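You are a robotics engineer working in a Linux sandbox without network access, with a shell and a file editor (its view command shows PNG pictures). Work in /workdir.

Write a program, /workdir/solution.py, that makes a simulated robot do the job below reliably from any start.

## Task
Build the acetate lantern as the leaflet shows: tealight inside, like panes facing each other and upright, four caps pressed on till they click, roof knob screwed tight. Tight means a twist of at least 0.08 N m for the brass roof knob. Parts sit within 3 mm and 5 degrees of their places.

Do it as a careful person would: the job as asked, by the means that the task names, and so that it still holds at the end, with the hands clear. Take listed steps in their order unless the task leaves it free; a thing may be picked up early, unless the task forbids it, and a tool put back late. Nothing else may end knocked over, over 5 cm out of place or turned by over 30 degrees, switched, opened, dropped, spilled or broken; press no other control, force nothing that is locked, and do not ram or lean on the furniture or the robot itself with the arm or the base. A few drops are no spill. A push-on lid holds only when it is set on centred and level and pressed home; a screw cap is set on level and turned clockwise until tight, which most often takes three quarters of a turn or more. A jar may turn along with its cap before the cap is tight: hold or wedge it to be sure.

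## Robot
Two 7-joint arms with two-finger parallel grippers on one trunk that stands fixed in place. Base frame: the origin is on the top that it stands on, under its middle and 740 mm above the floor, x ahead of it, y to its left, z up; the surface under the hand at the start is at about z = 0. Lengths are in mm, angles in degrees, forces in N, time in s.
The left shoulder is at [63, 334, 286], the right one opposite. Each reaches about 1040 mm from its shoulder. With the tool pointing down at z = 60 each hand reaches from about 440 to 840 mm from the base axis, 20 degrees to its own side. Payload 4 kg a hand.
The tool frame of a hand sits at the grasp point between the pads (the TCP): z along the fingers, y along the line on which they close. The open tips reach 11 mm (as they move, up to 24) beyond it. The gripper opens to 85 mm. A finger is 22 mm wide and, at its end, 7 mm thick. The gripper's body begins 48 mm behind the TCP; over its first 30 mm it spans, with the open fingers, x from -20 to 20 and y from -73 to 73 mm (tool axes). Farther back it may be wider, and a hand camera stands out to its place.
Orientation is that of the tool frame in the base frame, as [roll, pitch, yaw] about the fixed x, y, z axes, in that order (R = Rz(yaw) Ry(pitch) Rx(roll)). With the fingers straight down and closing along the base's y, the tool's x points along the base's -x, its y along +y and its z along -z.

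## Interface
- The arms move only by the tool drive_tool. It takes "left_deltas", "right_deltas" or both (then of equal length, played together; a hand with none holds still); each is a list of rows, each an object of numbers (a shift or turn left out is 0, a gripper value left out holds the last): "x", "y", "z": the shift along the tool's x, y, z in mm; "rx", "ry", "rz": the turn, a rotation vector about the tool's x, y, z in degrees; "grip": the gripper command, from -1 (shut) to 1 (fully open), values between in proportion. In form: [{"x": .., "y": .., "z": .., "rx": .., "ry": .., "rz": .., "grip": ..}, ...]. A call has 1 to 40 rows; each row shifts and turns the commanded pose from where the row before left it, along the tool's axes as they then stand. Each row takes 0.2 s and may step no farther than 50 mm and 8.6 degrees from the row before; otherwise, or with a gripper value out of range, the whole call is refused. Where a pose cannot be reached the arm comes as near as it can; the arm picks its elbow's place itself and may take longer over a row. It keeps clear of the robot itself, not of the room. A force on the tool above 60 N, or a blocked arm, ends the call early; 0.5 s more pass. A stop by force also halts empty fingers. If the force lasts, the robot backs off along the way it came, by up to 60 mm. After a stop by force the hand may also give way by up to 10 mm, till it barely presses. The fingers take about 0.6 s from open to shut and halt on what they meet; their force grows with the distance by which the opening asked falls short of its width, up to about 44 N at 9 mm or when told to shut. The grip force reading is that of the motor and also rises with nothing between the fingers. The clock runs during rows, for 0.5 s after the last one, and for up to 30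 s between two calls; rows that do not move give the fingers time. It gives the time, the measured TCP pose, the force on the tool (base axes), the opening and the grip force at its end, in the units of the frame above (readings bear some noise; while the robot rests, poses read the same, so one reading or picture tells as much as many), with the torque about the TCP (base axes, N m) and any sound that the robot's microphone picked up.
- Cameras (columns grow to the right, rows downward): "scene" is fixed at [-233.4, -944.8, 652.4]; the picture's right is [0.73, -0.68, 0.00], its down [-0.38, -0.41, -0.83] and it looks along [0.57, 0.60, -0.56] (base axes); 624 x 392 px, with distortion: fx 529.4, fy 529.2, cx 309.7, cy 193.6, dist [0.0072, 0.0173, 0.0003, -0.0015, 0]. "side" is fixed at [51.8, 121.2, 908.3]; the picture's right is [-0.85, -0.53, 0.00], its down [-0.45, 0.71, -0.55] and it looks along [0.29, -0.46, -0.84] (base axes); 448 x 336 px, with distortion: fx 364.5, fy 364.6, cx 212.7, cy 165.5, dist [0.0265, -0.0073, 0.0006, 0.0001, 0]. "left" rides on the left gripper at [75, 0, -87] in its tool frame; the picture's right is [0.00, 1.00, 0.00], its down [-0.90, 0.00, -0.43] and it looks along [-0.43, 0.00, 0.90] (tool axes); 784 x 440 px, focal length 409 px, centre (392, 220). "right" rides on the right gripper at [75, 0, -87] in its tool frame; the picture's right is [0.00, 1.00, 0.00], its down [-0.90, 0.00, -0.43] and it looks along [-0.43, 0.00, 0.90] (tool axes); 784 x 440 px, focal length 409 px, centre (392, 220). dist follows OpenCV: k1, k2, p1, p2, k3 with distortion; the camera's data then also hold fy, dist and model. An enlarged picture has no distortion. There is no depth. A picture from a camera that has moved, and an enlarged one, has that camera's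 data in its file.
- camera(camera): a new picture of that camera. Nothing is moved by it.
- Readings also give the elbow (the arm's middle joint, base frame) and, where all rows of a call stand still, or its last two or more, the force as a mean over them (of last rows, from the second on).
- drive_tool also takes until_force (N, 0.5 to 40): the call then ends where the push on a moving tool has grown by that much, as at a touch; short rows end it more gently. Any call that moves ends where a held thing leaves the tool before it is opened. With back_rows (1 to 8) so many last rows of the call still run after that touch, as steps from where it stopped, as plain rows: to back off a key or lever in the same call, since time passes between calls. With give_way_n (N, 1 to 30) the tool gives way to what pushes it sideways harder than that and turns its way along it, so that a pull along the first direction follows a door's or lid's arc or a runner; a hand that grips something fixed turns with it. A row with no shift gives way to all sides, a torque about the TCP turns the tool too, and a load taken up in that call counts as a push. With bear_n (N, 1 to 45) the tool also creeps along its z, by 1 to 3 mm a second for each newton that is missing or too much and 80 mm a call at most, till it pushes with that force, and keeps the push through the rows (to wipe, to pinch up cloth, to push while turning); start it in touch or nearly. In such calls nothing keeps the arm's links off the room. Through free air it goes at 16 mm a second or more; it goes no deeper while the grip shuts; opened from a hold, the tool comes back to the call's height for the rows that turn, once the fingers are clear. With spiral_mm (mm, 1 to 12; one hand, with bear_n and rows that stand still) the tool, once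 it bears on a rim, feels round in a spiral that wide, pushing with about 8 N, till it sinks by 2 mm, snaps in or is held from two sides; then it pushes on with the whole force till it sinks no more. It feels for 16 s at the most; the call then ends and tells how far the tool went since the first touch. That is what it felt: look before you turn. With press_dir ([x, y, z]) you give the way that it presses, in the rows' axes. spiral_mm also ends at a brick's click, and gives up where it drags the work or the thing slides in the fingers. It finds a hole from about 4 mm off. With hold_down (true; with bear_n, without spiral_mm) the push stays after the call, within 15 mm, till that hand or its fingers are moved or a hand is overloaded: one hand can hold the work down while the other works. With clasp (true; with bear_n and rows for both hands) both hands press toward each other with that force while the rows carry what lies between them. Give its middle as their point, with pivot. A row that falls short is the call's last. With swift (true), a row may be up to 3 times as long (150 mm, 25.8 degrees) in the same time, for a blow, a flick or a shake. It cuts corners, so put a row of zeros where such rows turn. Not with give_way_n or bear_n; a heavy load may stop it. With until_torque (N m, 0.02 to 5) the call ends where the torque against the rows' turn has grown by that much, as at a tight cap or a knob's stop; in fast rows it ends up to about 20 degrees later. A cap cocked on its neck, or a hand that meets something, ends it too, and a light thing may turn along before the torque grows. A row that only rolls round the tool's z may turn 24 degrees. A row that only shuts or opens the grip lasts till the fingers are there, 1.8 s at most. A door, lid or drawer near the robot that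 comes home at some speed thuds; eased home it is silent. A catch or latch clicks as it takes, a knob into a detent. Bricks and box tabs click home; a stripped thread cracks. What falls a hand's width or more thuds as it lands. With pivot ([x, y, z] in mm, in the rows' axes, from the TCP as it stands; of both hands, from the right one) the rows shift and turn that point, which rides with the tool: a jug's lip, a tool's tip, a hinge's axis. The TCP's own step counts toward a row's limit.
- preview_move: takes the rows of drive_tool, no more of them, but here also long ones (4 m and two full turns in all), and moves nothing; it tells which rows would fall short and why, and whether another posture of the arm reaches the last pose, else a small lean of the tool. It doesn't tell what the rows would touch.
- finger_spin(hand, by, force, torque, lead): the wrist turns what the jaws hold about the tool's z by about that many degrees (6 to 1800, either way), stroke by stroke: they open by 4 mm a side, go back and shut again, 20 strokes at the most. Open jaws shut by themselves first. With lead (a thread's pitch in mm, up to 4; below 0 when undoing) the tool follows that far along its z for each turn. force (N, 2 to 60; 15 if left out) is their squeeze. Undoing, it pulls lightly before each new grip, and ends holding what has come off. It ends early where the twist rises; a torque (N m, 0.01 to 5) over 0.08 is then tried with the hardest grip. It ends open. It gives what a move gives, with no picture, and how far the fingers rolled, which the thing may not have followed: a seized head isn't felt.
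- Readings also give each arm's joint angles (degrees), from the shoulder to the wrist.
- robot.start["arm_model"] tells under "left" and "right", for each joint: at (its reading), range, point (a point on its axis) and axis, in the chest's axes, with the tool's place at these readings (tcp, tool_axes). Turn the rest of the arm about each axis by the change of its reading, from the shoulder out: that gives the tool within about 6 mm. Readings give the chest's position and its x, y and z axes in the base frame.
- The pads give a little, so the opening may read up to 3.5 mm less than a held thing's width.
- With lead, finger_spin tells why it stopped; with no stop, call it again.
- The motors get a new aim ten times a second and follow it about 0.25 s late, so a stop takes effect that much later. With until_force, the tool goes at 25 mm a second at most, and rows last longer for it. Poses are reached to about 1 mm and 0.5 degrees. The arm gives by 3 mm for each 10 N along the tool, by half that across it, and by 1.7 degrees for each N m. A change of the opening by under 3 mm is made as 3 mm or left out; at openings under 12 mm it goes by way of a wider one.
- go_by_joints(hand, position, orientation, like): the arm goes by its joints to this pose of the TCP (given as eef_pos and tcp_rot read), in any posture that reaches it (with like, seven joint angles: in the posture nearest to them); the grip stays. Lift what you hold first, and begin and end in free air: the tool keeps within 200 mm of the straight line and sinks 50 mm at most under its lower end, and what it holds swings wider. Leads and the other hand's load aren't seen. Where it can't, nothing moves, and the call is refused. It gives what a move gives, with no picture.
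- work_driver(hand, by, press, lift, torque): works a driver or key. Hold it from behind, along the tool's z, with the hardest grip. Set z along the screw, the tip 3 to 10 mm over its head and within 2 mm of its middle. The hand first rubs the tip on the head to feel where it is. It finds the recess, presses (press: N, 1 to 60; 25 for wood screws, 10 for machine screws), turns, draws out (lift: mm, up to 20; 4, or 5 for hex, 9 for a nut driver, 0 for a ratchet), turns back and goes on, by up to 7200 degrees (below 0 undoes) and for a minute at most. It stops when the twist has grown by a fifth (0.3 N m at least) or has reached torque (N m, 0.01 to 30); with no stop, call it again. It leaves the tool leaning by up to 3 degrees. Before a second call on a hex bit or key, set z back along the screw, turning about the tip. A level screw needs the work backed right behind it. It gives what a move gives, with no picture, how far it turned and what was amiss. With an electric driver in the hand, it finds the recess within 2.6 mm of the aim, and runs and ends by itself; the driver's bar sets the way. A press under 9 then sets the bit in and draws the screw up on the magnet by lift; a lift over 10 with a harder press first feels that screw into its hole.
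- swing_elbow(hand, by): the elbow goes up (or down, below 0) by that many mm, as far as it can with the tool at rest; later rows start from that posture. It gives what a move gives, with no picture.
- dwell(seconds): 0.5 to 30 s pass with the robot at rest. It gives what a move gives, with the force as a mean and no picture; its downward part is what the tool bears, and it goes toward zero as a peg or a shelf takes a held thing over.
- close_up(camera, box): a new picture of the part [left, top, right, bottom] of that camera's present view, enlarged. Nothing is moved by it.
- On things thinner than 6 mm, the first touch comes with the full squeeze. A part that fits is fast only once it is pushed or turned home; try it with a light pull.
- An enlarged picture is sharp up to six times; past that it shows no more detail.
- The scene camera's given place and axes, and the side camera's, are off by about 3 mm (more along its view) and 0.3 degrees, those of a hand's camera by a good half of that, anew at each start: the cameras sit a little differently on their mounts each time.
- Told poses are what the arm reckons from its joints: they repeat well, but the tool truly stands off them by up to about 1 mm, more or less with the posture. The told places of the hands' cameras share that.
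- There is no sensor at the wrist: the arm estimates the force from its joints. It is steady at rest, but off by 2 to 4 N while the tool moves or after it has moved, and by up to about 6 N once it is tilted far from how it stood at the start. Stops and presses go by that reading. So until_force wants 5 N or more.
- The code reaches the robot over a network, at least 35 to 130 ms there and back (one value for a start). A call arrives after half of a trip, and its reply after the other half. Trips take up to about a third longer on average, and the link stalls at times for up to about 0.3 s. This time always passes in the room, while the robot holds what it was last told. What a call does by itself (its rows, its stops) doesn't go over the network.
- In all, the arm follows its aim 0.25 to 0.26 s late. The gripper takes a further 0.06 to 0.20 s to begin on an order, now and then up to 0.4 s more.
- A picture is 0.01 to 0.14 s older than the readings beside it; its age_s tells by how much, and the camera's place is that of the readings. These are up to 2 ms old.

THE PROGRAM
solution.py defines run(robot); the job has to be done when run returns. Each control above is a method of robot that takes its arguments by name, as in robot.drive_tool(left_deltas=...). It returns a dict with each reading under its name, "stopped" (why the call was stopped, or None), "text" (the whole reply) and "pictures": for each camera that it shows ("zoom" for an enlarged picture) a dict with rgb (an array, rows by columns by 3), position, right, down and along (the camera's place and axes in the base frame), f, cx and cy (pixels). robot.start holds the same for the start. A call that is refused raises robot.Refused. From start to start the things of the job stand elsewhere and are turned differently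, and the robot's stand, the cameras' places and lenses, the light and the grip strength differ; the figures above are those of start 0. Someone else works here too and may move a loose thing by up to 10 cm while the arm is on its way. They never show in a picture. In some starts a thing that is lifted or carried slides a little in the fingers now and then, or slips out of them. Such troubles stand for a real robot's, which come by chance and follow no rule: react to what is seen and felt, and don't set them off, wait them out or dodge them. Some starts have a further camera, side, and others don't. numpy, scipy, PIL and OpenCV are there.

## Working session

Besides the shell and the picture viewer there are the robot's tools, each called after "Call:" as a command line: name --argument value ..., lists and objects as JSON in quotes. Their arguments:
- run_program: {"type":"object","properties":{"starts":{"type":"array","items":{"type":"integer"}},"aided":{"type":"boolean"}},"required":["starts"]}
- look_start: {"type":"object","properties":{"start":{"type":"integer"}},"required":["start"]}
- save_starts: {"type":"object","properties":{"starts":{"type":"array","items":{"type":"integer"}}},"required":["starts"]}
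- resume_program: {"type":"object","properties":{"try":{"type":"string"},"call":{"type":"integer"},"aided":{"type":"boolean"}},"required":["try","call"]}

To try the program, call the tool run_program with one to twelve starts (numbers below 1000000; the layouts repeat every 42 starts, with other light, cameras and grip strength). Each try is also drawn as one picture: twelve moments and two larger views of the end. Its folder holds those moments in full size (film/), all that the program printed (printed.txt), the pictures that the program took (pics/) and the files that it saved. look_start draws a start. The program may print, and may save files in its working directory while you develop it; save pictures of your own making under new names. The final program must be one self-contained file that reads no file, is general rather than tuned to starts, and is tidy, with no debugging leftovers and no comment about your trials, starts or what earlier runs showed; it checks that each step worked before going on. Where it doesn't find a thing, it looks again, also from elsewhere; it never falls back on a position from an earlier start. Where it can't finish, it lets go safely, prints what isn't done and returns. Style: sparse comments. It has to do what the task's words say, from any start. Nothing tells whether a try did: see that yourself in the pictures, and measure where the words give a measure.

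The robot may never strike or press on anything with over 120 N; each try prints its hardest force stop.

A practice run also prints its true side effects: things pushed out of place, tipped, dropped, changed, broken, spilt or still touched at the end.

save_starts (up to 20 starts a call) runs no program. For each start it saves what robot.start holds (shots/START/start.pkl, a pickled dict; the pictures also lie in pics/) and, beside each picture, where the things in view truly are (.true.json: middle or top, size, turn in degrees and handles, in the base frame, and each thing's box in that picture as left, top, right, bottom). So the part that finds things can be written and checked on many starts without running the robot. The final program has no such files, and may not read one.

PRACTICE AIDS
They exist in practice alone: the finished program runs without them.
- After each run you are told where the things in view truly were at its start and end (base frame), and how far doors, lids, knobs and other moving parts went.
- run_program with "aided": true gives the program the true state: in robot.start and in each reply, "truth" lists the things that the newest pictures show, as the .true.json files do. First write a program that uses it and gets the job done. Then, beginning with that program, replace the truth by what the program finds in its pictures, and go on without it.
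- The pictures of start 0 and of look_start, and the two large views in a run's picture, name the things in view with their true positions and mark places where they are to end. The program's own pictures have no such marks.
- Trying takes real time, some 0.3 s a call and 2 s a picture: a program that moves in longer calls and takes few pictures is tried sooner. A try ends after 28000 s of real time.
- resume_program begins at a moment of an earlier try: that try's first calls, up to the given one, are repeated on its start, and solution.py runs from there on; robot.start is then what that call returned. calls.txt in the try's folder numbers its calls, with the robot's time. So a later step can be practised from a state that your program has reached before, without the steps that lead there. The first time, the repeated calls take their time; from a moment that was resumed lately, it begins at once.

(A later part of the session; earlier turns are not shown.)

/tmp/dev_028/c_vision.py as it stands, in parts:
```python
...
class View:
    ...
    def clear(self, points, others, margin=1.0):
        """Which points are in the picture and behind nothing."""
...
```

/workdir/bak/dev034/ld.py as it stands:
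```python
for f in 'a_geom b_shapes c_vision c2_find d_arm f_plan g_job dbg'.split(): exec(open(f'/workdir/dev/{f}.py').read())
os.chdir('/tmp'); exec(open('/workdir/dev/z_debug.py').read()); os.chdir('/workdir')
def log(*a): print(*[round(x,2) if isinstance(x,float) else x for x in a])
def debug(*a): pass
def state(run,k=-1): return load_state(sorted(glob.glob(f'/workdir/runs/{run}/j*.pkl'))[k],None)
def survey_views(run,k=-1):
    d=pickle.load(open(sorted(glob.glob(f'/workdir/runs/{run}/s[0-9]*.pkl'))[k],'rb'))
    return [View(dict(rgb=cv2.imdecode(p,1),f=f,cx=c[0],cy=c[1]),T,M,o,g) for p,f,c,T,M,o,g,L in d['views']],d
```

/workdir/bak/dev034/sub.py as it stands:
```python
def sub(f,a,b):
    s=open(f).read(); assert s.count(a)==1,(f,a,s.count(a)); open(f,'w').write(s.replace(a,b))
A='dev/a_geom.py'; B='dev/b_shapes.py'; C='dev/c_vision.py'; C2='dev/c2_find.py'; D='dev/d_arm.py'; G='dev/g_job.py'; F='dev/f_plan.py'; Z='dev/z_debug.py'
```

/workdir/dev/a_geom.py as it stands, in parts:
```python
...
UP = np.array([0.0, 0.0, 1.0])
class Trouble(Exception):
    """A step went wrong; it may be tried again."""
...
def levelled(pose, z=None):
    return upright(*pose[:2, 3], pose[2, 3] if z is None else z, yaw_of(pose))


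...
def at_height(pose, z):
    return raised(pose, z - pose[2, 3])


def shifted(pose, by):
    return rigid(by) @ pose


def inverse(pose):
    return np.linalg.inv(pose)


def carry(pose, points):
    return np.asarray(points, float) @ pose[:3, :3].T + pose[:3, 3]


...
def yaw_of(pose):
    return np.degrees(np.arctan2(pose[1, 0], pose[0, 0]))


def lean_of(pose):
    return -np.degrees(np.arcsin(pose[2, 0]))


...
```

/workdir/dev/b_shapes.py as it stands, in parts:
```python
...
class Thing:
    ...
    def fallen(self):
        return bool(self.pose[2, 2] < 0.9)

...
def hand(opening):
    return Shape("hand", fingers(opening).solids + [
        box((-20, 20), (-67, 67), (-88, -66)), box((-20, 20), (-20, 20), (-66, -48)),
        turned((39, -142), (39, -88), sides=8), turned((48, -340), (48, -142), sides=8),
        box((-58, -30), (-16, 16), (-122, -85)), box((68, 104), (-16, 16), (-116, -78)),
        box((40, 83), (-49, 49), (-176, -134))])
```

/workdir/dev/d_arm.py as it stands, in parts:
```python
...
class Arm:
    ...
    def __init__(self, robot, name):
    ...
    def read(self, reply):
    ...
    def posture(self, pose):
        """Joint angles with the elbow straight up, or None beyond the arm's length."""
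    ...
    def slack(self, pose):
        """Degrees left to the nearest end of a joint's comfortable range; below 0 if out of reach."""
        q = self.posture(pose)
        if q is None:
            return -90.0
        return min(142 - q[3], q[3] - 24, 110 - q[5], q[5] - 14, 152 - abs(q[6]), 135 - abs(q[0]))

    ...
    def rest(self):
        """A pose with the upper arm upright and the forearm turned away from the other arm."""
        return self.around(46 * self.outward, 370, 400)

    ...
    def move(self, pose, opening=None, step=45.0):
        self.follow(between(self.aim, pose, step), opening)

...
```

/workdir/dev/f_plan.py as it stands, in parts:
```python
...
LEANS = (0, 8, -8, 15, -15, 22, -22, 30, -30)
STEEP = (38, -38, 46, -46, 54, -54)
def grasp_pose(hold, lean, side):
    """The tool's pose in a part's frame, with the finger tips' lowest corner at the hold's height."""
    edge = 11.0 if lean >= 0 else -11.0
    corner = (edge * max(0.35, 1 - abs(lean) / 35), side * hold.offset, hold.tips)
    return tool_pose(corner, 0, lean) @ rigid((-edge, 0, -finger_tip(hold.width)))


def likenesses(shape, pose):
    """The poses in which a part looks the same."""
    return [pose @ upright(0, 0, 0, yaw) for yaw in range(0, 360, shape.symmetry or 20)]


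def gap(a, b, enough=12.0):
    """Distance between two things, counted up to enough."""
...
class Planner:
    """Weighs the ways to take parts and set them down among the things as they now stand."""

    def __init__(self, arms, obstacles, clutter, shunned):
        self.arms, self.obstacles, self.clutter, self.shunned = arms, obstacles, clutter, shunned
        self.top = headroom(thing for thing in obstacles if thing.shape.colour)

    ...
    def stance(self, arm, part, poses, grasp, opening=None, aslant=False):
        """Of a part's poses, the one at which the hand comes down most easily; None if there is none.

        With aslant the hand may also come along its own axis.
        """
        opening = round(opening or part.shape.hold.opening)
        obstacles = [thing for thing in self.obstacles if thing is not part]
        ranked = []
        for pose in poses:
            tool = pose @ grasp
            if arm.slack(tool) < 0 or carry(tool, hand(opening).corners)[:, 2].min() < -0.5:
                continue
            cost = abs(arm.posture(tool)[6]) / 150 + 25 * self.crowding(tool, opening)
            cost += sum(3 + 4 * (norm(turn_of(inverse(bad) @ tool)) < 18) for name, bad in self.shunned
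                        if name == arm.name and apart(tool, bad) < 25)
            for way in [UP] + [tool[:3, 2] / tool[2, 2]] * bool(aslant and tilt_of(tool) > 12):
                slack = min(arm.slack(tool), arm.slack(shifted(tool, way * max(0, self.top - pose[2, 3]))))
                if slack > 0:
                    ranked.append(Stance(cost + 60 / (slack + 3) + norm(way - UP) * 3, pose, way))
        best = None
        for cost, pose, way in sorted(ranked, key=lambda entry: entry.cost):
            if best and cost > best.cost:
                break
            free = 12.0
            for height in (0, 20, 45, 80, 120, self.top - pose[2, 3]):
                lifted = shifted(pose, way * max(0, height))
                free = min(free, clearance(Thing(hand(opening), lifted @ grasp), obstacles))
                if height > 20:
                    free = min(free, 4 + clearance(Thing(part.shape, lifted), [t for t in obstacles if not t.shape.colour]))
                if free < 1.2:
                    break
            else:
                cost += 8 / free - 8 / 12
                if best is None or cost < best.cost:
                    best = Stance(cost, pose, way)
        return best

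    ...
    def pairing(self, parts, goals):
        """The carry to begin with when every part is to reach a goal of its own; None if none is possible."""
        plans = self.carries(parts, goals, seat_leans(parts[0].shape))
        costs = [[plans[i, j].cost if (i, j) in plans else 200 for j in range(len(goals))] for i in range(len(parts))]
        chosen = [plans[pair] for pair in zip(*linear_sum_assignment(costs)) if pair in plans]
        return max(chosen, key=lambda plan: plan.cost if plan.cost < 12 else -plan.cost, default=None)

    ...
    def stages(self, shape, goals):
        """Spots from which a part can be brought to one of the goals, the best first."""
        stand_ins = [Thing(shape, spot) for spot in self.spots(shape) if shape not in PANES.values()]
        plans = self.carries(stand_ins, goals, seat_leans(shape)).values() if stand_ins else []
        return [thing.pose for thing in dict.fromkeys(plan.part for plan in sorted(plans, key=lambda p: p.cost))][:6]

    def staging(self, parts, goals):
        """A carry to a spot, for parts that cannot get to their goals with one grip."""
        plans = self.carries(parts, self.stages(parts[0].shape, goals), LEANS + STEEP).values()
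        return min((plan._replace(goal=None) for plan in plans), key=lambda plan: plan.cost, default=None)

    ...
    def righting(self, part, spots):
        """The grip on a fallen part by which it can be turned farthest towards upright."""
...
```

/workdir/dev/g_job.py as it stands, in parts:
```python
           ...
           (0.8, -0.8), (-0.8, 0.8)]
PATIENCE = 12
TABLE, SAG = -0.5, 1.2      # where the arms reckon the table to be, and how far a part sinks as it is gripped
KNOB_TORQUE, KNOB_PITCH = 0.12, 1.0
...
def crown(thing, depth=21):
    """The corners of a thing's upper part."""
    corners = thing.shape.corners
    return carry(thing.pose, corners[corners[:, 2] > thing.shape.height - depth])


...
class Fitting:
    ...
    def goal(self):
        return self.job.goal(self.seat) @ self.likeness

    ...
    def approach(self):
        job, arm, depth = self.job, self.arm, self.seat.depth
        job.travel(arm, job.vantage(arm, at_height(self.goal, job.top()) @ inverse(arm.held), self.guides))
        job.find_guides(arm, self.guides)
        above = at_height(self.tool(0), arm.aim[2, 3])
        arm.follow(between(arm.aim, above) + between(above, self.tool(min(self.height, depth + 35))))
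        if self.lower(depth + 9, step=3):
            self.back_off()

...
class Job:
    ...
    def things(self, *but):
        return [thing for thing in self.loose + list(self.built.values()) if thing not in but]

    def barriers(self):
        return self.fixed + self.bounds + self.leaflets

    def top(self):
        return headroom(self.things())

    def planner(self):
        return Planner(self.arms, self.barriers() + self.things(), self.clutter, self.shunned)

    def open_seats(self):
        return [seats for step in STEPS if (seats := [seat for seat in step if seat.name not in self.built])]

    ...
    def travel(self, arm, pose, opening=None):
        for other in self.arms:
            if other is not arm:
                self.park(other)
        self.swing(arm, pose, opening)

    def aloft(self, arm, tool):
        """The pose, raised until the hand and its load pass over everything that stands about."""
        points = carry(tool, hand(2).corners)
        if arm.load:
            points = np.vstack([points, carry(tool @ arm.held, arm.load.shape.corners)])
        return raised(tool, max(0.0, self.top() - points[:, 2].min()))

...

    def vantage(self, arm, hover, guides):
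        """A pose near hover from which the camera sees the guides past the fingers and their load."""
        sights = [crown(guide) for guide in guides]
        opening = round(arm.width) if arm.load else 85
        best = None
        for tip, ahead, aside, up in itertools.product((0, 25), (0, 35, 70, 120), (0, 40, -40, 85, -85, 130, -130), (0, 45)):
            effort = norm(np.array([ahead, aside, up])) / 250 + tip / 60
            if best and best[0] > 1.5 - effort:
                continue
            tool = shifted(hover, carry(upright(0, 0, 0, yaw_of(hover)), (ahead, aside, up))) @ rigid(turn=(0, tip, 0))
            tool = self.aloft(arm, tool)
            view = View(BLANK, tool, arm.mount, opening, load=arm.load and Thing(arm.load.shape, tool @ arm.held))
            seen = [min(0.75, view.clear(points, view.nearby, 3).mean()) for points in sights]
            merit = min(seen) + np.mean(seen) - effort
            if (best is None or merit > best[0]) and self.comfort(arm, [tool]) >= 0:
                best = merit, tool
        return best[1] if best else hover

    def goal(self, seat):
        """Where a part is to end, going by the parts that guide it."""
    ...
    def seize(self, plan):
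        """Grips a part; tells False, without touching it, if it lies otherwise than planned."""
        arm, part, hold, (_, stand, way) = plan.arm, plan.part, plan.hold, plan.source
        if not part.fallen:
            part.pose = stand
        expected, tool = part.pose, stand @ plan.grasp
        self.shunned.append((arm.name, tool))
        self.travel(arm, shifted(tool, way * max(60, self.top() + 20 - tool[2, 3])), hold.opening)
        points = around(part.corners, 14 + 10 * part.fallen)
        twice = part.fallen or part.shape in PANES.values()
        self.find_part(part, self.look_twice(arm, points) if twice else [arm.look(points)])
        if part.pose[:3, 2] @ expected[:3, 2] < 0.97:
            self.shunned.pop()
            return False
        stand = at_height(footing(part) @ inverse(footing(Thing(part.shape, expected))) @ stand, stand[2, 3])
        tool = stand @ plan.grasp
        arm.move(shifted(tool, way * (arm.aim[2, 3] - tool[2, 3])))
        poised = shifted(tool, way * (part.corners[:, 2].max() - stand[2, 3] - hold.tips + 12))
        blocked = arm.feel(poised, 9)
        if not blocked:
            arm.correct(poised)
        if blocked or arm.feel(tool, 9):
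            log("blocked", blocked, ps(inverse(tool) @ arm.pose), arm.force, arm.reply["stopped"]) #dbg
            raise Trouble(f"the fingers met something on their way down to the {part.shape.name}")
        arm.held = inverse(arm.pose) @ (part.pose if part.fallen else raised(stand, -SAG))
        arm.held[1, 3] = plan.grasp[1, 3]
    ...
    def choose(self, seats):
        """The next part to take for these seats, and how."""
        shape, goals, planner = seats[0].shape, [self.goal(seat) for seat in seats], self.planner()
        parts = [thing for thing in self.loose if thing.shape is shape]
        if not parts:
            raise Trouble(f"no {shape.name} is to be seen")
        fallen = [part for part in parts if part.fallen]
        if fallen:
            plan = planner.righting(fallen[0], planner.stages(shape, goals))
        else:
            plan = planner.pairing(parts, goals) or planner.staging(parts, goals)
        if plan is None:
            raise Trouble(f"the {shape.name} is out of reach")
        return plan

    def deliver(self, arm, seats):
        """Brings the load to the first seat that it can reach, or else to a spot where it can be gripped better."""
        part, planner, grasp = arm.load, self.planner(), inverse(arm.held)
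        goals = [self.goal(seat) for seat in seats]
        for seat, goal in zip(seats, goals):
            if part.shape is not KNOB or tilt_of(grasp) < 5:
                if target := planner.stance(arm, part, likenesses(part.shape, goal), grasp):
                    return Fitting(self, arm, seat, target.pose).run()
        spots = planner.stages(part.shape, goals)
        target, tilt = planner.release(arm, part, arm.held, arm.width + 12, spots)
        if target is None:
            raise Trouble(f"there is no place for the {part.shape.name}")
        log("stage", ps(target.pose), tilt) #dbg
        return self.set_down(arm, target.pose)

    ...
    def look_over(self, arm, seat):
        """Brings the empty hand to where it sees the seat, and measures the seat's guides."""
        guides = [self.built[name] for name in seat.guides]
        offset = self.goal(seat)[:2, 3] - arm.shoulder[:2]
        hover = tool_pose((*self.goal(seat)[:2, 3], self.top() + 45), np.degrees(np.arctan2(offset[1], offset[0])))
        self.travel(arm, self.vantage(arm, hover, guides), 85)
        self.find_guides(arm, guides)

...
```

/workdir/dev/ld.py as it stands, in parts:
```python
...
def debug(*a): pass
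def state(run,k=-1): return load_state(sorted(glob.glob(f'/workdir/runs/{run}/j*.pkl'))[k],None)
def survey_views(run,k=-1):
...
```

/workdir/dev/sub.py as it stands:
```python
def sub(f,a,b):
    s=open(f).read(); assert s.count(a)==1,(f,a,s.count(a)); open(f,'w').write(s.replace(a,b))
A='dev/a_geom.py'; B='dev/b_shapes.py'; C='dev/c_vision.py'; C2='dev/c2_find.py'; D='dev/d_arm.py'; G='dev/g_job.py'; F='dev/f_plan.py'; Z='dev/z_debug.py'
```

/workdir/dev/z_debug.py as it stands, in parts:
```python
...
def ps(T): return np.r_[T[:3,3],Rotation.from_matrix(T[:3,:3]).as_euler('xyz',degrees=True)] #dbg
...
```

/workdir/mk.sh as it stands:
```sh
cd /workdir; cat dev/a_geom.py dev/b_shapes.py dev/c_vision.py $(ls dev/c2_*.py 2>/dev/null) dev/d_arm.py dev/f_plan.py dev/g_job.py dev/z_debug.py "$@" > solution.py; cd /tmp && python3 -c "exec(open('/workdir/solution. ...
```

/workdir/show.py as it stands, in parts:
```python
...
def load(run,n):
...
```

View /tmp/a.png

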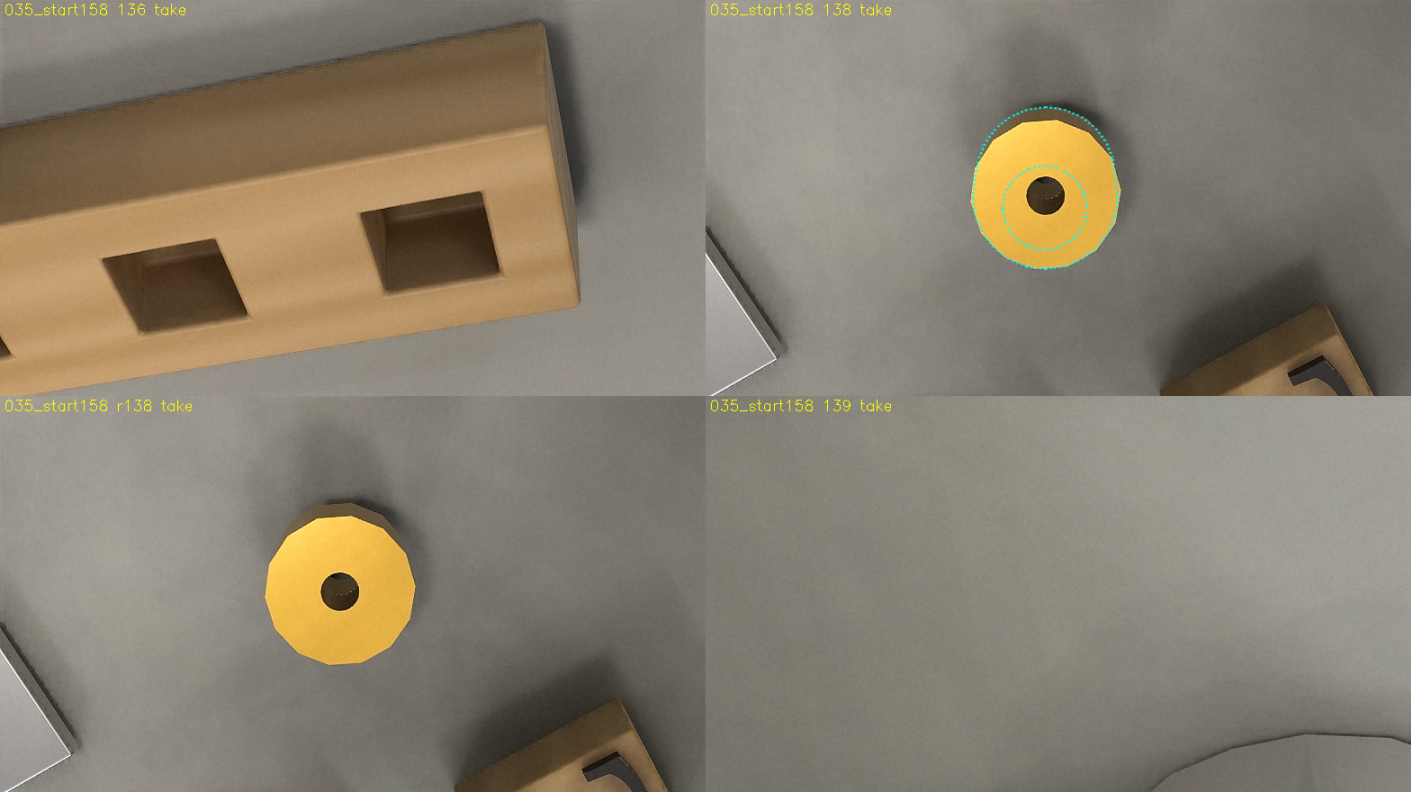

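View /workdir/runs/035_start157/film.png

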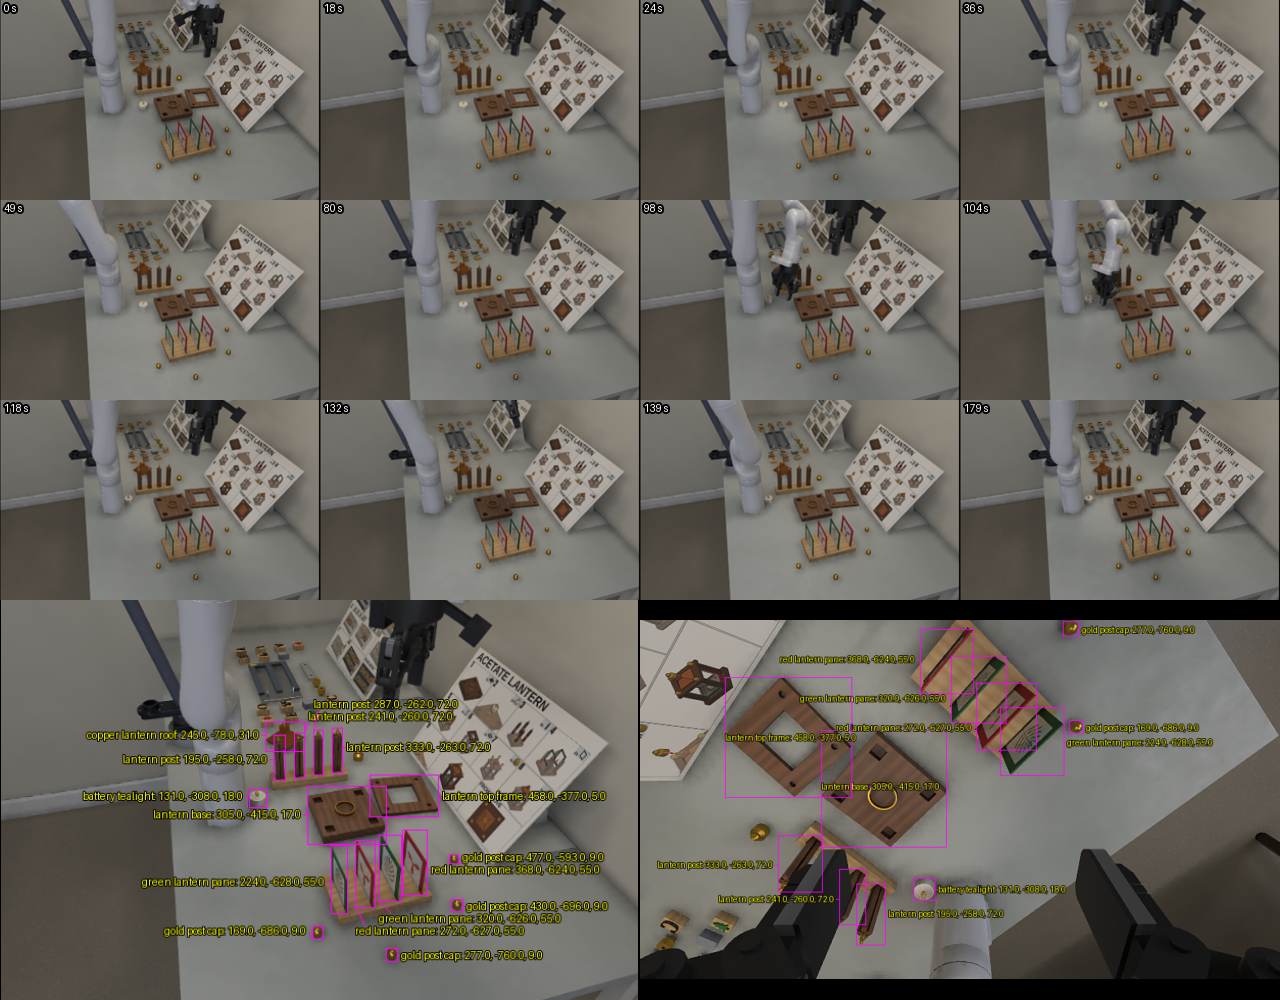

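```bash
cd /workdir; cat > /tmp/t.py <<'E'
exec(open('/workdir/dev/ld.py').read())
def why(job,part,poses,leans,aslant):
    P=job.planner(); shape=part.shape
    obst=[t for t in P.obstacles if t is not part]
    for arm in job.arms:
        rows=[]
        for lean in leans:
            g=grasp_pose(shape.hold,lean,0)
            for pose in poses:
                tool=pose@g; op=round(shape.hold.opening)
                low=carry(tool,hand(op).corners)[:,2].min()
                for way in [UP]+[tool[:3,2]/tool[2,2]]*aslant:
                    s0=arm.slack(tool); s1=arm.slack(shifted(tool,way*max(0,P.top-pose[2,3])))
                    if min(s0,s1)<-22 or low<-3: continue
                    fr=[(min((gap(Thing(hand(op),shifted(tool,way*h)),t),t.shape.name,h) for t in obst)) for h in (0,20,45,80,120,P.top-pose[2,3])]
                    f=min(fr); rows.append((min(f[0]-1.2,s0,s1),lean,round(yaw_of(tool)),way is UP,round(s0,1),round(s1,1),round(low,1),round(f[0],1),f[1],round(f[2]),arm.posture(tool).round()))
        for r in sorted(rows,key=lambda r:-r[0])[:5]: print(' ',arm.name,r[1:])
job=state('035_start159'); seats=job.open_seats()[0]; part=[t for t in job.loose if t.shape is seats[0].shape][0]
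print('src',part.place); why(job,part,likenesses(part.shape,levelled(part.pose)),LEANS+STEEP,False)
print('tgt',job.goal(seats[0])[:3,3]); why(job,part,likenesses(part.shape,job.goal(seats[0])),LEANS+STEEP,False)
job=state('035_start157'); seats=job.open_seats()[0]; part=[t for t in job.loose if t.shape is seats[0].shape][0]
print('src',part.place); why(job,part,likenesses(part.shape,levelled(part.pose)),(0,15,-15,30,-30)+STEEP+(-62,-70),True)
E
timeout 570 python3 /tmp/t.py
```

```text
src [ 311.09 -623.54    5.  ]
  right (0, -94, True, np.float64(23.0), np.float64(42.3), np.float64(73.0), 12.0, 'arm base', 0, array([ 49.,  28.,   0., 115.,   0.,  37.,  44.]))
  right (0, 86, True, np.float64(16.2), np.float64(16.2), np.float64(73.0), 12.0, 'arm base', 0, array([  49.,   28.,    0.,  115.,   -0.,   37., -136.]))
  right (8, 86, True, np.float64(15.2), np.float64(24.3), np.float64(73.0), np.float64(9.8), 'red pane', 0, array([  45.,   25.,    0.,  121.,   12.,   29., -120.]))
  right (-8, -94, True, np.float64(15.2), np.float64(37.2), np.float64(73.0), np.float64(9.8), 'red pane', 0, array([ 45.,  25.,   0., 121.,  12.,  29.,  60.]))
  right (8, -94, True, np.float64(32.2), np.float64(35.5), np.float64(73.0), np.float64(9.7), 'red pane', 0, array([ 54.,  31.,   0., 109.,  -7.,  46.,  35.]))
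tgt [ 183.89 -403.46   25.19]
  left (30, 72, True, np.float64(24.2), np.float64(14.2), np.float64(93.2), np.float64(2.3), 'upper arm', 80, array([  73.,   52.,    0.,   67.,   27.,   38., -127.]))
  left (-30, -108, True, np.float64(24.2), np.float64(30.8), np.float64(93.2), np.float64(2.3), 'upper arm', 80, array([73., 52.,  0., 67., 27., 38., 53.]))
  left (22, 72, True, np.float64(12.4), np.float64(6.5), np.float64(93.2), np.float64(2.0), 'upper arm', 80, array([  75.,   56.,    0.,   56.,   15.,   51., -140.]))
  left (-22, -108, True, np.float64(31.5), np.float64(14.8), np.float64(93.2), np.float64(2.0), 'upper arm', 80, array([75., 56.,  0., 56., 15., 51., 40.]))
  left (38, 72, True, np.float64(15.6), np.float64(26.3), np.float64(93.2), np.float64(0.4), 'post', 0, array([  71.,   50.,    0.,   77.,   49.,   30., -105.]))
  right (30, -108, True, np.float64(-0.1), np.float64(15.4), np.float64(93.2), np.float64(4.9), 'post', 0, array([ 72.,  19.,   0., 142., -24.,  47.,  15.]))
  right (38, -108, True, np.float64(4.1), np.float64(16.8), np.float64(93.2), np.float64(0.5), 'post', 0, array([ 77.,  26.,   0., 138., -24.,  52.,  11.]))
  right (46, -108, True, np.float64(8.5), np.float64(18.2), np.float64(93.2), np.float64(-0.2), 'post', 0, array([ 80.,  33.,   0., 134., -23.,  58.,   7.]))
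  right (46, 72, True, np.float64(-1.3), np.float64(10.0), np.float64(93.2), np.float64(-0.3), 'post', 0, array([-37.,  31.,   0., 143.,  32.,  51.,  -4.]))
  right (54, -108, True, np.float64(12.9), np.float64(19.2), np.float64(78.0), np.float64(-1.1), 'post', 0, array([ 83.,  40.,   0., 129., -23.,  64.,   5.]))
src [ 131.55 -308.45   -0.  ]
  left (30, 0, True, np.float64(21.4), np.float64(10.5), np.float64(11.4), np.float64(-9.6), 'post', 0, array([ 70.,  69.,   0.,  45.,  29.,  78., -61.]))
  left (38, 0, True, np.float64(15.1), np.float64(5.8), np.float64(11.2), np.float64(-11.5), 'post', 0, array([ 67.,  74.,   0.,  39.,  35.,  85., -58.]))
  left (30, 60, True, np.float64(12.9), np.float64(29.1), np.float64(11.4), np.float64(-12.3), 'arm base', 0, array([ 73.,  51.,   0.,  91.,  54.,  27., -87.]))
  left (30, 60, False, np.float64(12.9), np.float64(28.4), np.float64(11.4), np.float64(-12.3), 'arm base', 0, array([ 73.,  51.,   0.,  91.,  54.,  27., -87.]))
  left (-54, -120, True, np.float64(-5.9), np.float64(23.9), np.float64(10.8), np.float64(-13.0), 'post', 20, array([ 63.,  58.,   0., 104., 109.,  46., 158.]))
  right (38, -20, True, np.float64(0.7), np.float64(8.5), np.float64(11.2), np.float64(-7.4), 'arm base', 0, array([ 10.,  44.,   0., 141., -11.,  33.,  -1.]))
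  right (38, -20, False, np.float64(0.7), np.float64(28.5), np.float64(11.2), np.float64(-7.4), 'arm base', 0, array([ 10.,  44.,   0., 141., -11.,  33.,  -1.]))
  right (46, -20, True, np.float64(7.5), np.float64(11.8), np.float64(11.0), np.float64(-7.5), 'base', 0, array([ 11.,  49.,   0., 134.,  -9.,  43.,  -1.]))
  right (46, -20, False, np.float64(7.5), np.float64(18.2), np.float64(11.0), np.float64(-7.5), 'base', 0, array([ 11.,  49.,   0., 134.,  -9.,  43.,  -1.]))
  right (30, -20, True, np.float64(-6.3), np.float64(5.2), np.float64(11.4), np.float64(-9.3), 'arm base', 0, array([  9.,  39.,   0., 148., -15.,  23.,  -3.]))
```

```bash
cd /workdir; python3 - <<'E'
exec(open('dev/sub.py').read())
sub(F,'''    def __init__(self, arms, obstacles, clutter, shunned):
        self.arms, self.obstacles, self.clutter, self.shunned = arms, obstacles, clutter, shunned
''','''    def __init__(self, arms, obstacles, clutter, shunned, bold=False):
        self.arms, self.obstacles, self.clutter, self.shunned = arms, obstacles, clutter, shunned
        self.least_slack, self.least_room = (-2.5, 0.2) if bold else (0.0, 1.2)
''')
sub(F,'if arm.slack(tool) < 0 or carry','if arm.slack(tool) < self.least_slack or carry')
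sub(F,'                if slack > 0:','                if slack > self.least_slack:')
sub(F,'                if free < 1.2:','                if free < self.least_room:')
sub(G,'''    def planner(self):
        return Planner(self.arms, self.barriers() + self.things(), self.clutter, self.shunned)''','''    def planner(self, bold=False):
        return Planner(self.arms, self.barriers() + self.things(), self.clutter, self.shunned, bold)''')
sub(G,'''        shape, goals, planner = seats[0].shape, [self.goal(seat) for seat in seats], self.planner()
''','''        shape, goals = seats[0].shape, [self.goal(seat) for seat in seats]
''')
sub(G,'''        if fallen:
            plan = planner.righting(fallen[0], planner.stages(shape, goals))
        else:
            plan = planner.pairing(parts, goals) or planner.staging(parts, goals)
        if plan is None:
            raise Trouble(f"the {shape.name} is out of reach")
        return plan
''','''        for planner in (self.planner(), self.planner(bold=True)):
            if fallen:
                plan = planner.righting(fallen[0], planner.stages(shape, goals))
            else:
                plan = planner.pairing(parts, goals) or planner.staging(parts, goals)
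            if plan:
                return plan
        raise Trouble(f"the {shape.name} is out of reach")
''')
sub(G,'part, planner, grasp = arm.load, self.planner(), inverse(arm.held)','part, planner, grasp = arm.load, self.planner(bold=True), inverse(arm.held)')

sub(G,'''    def vantage(self, arm, hover, guides):
        """A pose near hover from which the camera sees the guides past the fingers and their load."""
        sights = [crown(guide) for guide in guides]
        opening = round(arm.width) if arm.load else 85
        best = None
        for tip, ahead, aside, up in itertools.product((0, 25), (0, 35, 70, 120), (0, 40, -40, 85, -85, 130, -130), (0, 45)):
''','''    def vantage(self, arm, hover, things, opening):
        """A pose near hover from which the camera sees these things past the fingers, their load and the rest."""
        sights, others = [crown(thing) for thing in things], self.fixed + self.things(arm.load, *things)
        best = None
        for tip, ahead, aside, up in itertools.product((0, 25, 50), (0, 35, 70, 120), SIDESTEPS, (0, 45)):
''')
sub(G,'view.clear(points, view.nearby, 3).mean()) for points in sights]','(view.clear(points, view.nearby, 3) & view.clear(points, others, -1)).mean())\n                    for points in sights]')
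sub(G,'@ inverse(arm.held), self.guides))','@ inverse(arm.held), self.guides, arm.width))')
sub(G,'self.vantage(arm, hover, guides), 85)','self.vantage(arm, hover, guides, 85), 85)')
sub(G,'PATIENCE = 12\n','SIDESTEPS = (0, 40, -40, 85, -85, 130, -130)\nPATIENCE = 12\n')
sub(G,'''        self.travel(arm, shifted(tool, way * max(60, self.top() + 20 - tool[2, 3])), hold.opening)
''','''        above = way * max(60, self.top() + 20 - tool[2, 3])
        self.travel(arm, self.vantage(arm, shifted(tool, above), [part], hold.opening), hold.opening)
''')
sub(G,'''        arm.move(shifted(tool, way * (arm.aim[2, 3] - tool[2, 3])))
''','''        arm.move(self.aloft(arm, shifted(tool, above)))
''')
E
sh mk.sh; cat > /tmp/t.py <<'E'
exec(open('/workdir/dev/ld.py').read())
def st(run,k):
    job=state(run,k); return job
# viewpoint choice for parts and seats over the states of some runs
for run in ('035_start158','035_start159','035_start140'):
  fs=sorted(glob.glob(f'runs/{run}/j*.pkl'))
  for k in range(len(fs)):
    job=state(run,k)
    if not job.open_seats() or any(a.load for a in job.arms): continue
    seats=job.open_seats()[0]
    try: plan=job.choose(seats)
    except Trouble as e: print(run,k,e); continue
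    arm=plan.arm; tool=plan.source.pose@plan.grasp; hover=shifted(tool,plan.source.way*max(60,job.top()+20-tool[2,3]))
    t0=time.time(); v=job.vantage(arm,hover,[plan.part],plan.hold.opening); o=ps(inverse(levelled(hover))@v)
    out=(run,k,plan.part.shape.name,arm.name,round(lean_of(hover)),round(plan.cost),'->',round(lean_of(v)),o[:3].round(),'%.1fs'%(time.time()-t0))
    if plan.goal is not None:
        seat=seats[plan.goal]; arm.load=plan.part; arm.held=inverse(plan.grasp); t=job.planner(True).stance(arm,plan.part,likenesses(plan.part.shape,job.goal(seat)),plan.grasp)
        hover=at_height(t.pose,job.top())@plan.grasp; t0=time.time(); v=job.vantage(arm,hover,[job.built[n] for n in seat.guides],plan.hold.width)
        out+=('| seat',round(lean_of(v)),ps(inverse(levelled(hover))@v)[:3].round(),'%.1fs'%(time.time()-t0))
    print(*out,flush=True)
E
timeout 570 python3 /tmp/t.py
```

```text
035_start158 0 tealight right 15 8 -> 15 [0. 0. 6.] 0.0s | seat 15 [0. 0. 0.] 0.0s
035_start158 1 post right 22 10 -> 22 [-0.  0.  6.] 0.0s | seat -3 [0. 0. 0.] 0.1s
035_start158 2 post left -15 9 -> -15 [ 0. 85.  6.] 0.0s | seat -15 [ 0. -0.  0.] 0.0s
035_start158 3 post right 15 8 -> 15 [0. 0. 6.] 0.0s | seat 15 [0. 0. 0.] 0.0s
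035_start158 4 post right 15 8 -> 15 [0. 0. 6.] 0.0s | seat 15 [0. 0. 0.] 0.0s
035_start158 5 post right 15 7 -> 15 [0. 0. 6.] 0.0s | seat 15 [0. 0. 0.] 0.0s
035_start158 6 green pane right 8 7 -> 8 [0. 0. 5.] 0.0s | seat 8 [ 0. 40.  0.] 0.0s
035_start158 7 green pane right 8 6 -> 8 [0. 0. 5.] 0.0s | seat 8 [ 0. 40.  0.] 0.0s
035_start158 8 red pane right 22 11 -> 22 [ 0. -0.  6.] 0.0s | seat 22 [35. 40.  0.] 0.1s
035_start158 9 red pane right 0 6 -> 0 [0. 0. 4.] 0.0s | seat 0 [ 0. 40.  0.] 0.0s
035_start158 10 top frame right 0 7 -> 0 [0. 0. 4.] 0.0s | seat 0 [35. 40.  0.] 0.7s
035_start158 11 cap right 22 9 -> 22 [ 0. -0.  6.] 0.0s | seat 22 [ 0. -0.  0.] 0.0s
035_start158 12 cap right 15 7 -> 15 [0. 0. 6.] 0.0s | seat 15 [0. 0. 0.] 0.0s
035_start158 13 cap right 8 6 -> 8 [-0. -0.  5.] 0.0s | seat 8 [0. 0. 0.] 0.0s
035_start158 14 cap right 30 20 -> 30 [35.  0.  6.] 0.0s | seat 30 [0. 0. 0.] 0.0s
035_start158 15 roof right 15 6 -> 15 [-0.  0.  6.] 0.0s | seat 15 [35.  0.  0.] 0.0s
035_start158 16 knob right 46 12 -> 21 [0. 0. 6.] 0.0s
035_start158 17 knob right 46 19 -> 21 [0. 0. 6.] 0.0s
035_start158 18 knob right 46 19 -> 21 [ 0. -0.  6.] 0.0s
035_start158 19 knob right 46 22 -> 46 [120.  -0.   5.] 0.0s
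035_start158 20 knob right 0 5 -> 0 [ 0. -0.  4.] 0.0s | seat 0 [ 0. 40.  0.] 0.0s
035_start158 21 knob right 0 8 -> 0 [ 0. -0.  4.] 0.0s | seat 0 [ 0. 40.  0.] 0.0s
035_start158 22 knob left 38 14 -> 38 [70.  0.  6.] 0.0s
035_start158 23 knob right -15 14 -> -15 [ 0. -0.  6.] 0.0s
035_start159 0 tealight left -22 9 -> -22 [0. 0. 6.] 0.0s | seat -22 [ 0. 85.  0.] 0.1s
035_start159 1 post left -22 11 -> -22 [0. 0. 6.] 0.0s | seat -22 [ 0. 40.  0.] 0.0s
035_start159 2 post right 22 9 -> 22 [0. 0. 6.] 0.0s | seat 22 [0. 0. 0.] 0.0s
035_start159 3 post right 30 11 -> 30 [-0.  0.  6.] 0.0s | seat 5 [35.  0.  0.] 0.1s
035_start159 4 post right 15 7 -> 15 [0. 0. 6.] 0.0s | seat 15 [0. 0. 0.] 0.0s
035_start159 5 green pane right 15 11 -> 15 [ 0. -0.  6.] 0.0s | seat 15 [35. 40.  0.] 0.0s
035_start159 6 green pane right 30 30 -> 30 [0. 0. 6.] 0.0s | seat 30 [35. 40.  0.] 0.1s
035_start140 0 tealight right 30 13 -> 30 [35. -0.  6.] 0.0s | seat 30 [35.  0.  0.] 0.0s
035_start140 1 post right 22 8 -> 22 [0. 0. 6.] 0.0s | seat 22 [0. 0. 0.] 0.0s
035_start140 2 post left -15 7 -> -15 [0. 0. 6.] 0.0s | seat -15 [0. 0. 0.] 0.0s
035_start140 3 post left -30 10 -> -30 [0. 0. 6.] 0.0s | seat -30 [35. 40.  0.] 0.2s
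035_start140 4 post right 15 8 -> 15 [0. 0. 6.] 0.0s | seat 15 [0. 0. 0.] 0.0s
035_start140 5 green pane right 15 9 -> 15 [0. 0. 6.] 0.0s | seat 15 [ 0. 40.  0.] 0.0s
035_start140 6 green pane right 15 8 -> 15 [0. 0. 6.] 0.0s | seat 15 [ 0. 40.  0.] 0.0s
035_start140 7 red pane right 15 8 -> 15 [0. 0. 6.] 0.0s | seat 15 [ 0. 40.  0.] 0.0s
035_start140 8 red pane right 30 15 -> 30 [0. 0. 6.] 0.0s | seat 30 [35. 40.  0.] 0.1s
035_start140 9 top frame right 22 8 -> 22 [70. -0.  6.] 0.0s | seat 22 [ 0. 40.  0.] 0.9s
035_start140 10 cap right 30 10 -> 30 [35.  0.  6.] 0.0s | seat 30 [0. 0. 0.] 0.0s
035_start140 11 cap right 22 10 -> 22 [0. 0. 6.] 0.0s | seat 22 [0. 0. 0.] 0.0s
035_start140 12 cap right 30 11 -> 30 [35. -0.  6.] 0.0s | seat 30 [0. 0. 0.] 0.0s
035_start140 13 cap right 22 9 -> 22 [0. 0. 6.] 0.0s | seat 22 [ 0. -0.  0.] 0.0s
035_start140 14 cap right 8 7 -> 8 [0. 0. 5.] 0.0s | seat 8 [0. 0. 0.] 0.0s
035_start140 15 cap right 8 7 -> 8 [ 0. -0.  5.] 0.0s | seat 8 [0. 0. 0.] 0.0s
035_start140 16 roof right 8 7 -> 8 [-0.  0.  5.] 0.0s | seat 8 [-0.  0.  0.] 0.0s
035_start140 17 knob left 0 5 -> 0 [ 0. -0.  4.] 0.0s
035_start140 18 knob right 0 7 -> 0 [0. 0. 4.] 0.0s | seat 0 [ 0. 40.  0.] 0.0s
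```

```bash
cd /workdir; python3 - <<'E'
exec(open('dev/sub.py').read())
sub(G,'arm.move(self.aloft(arm, shifted(tool, above)))','arm.move(shifted(tool, above))')
E
sh mk.sh
```

```text
(no output)
```

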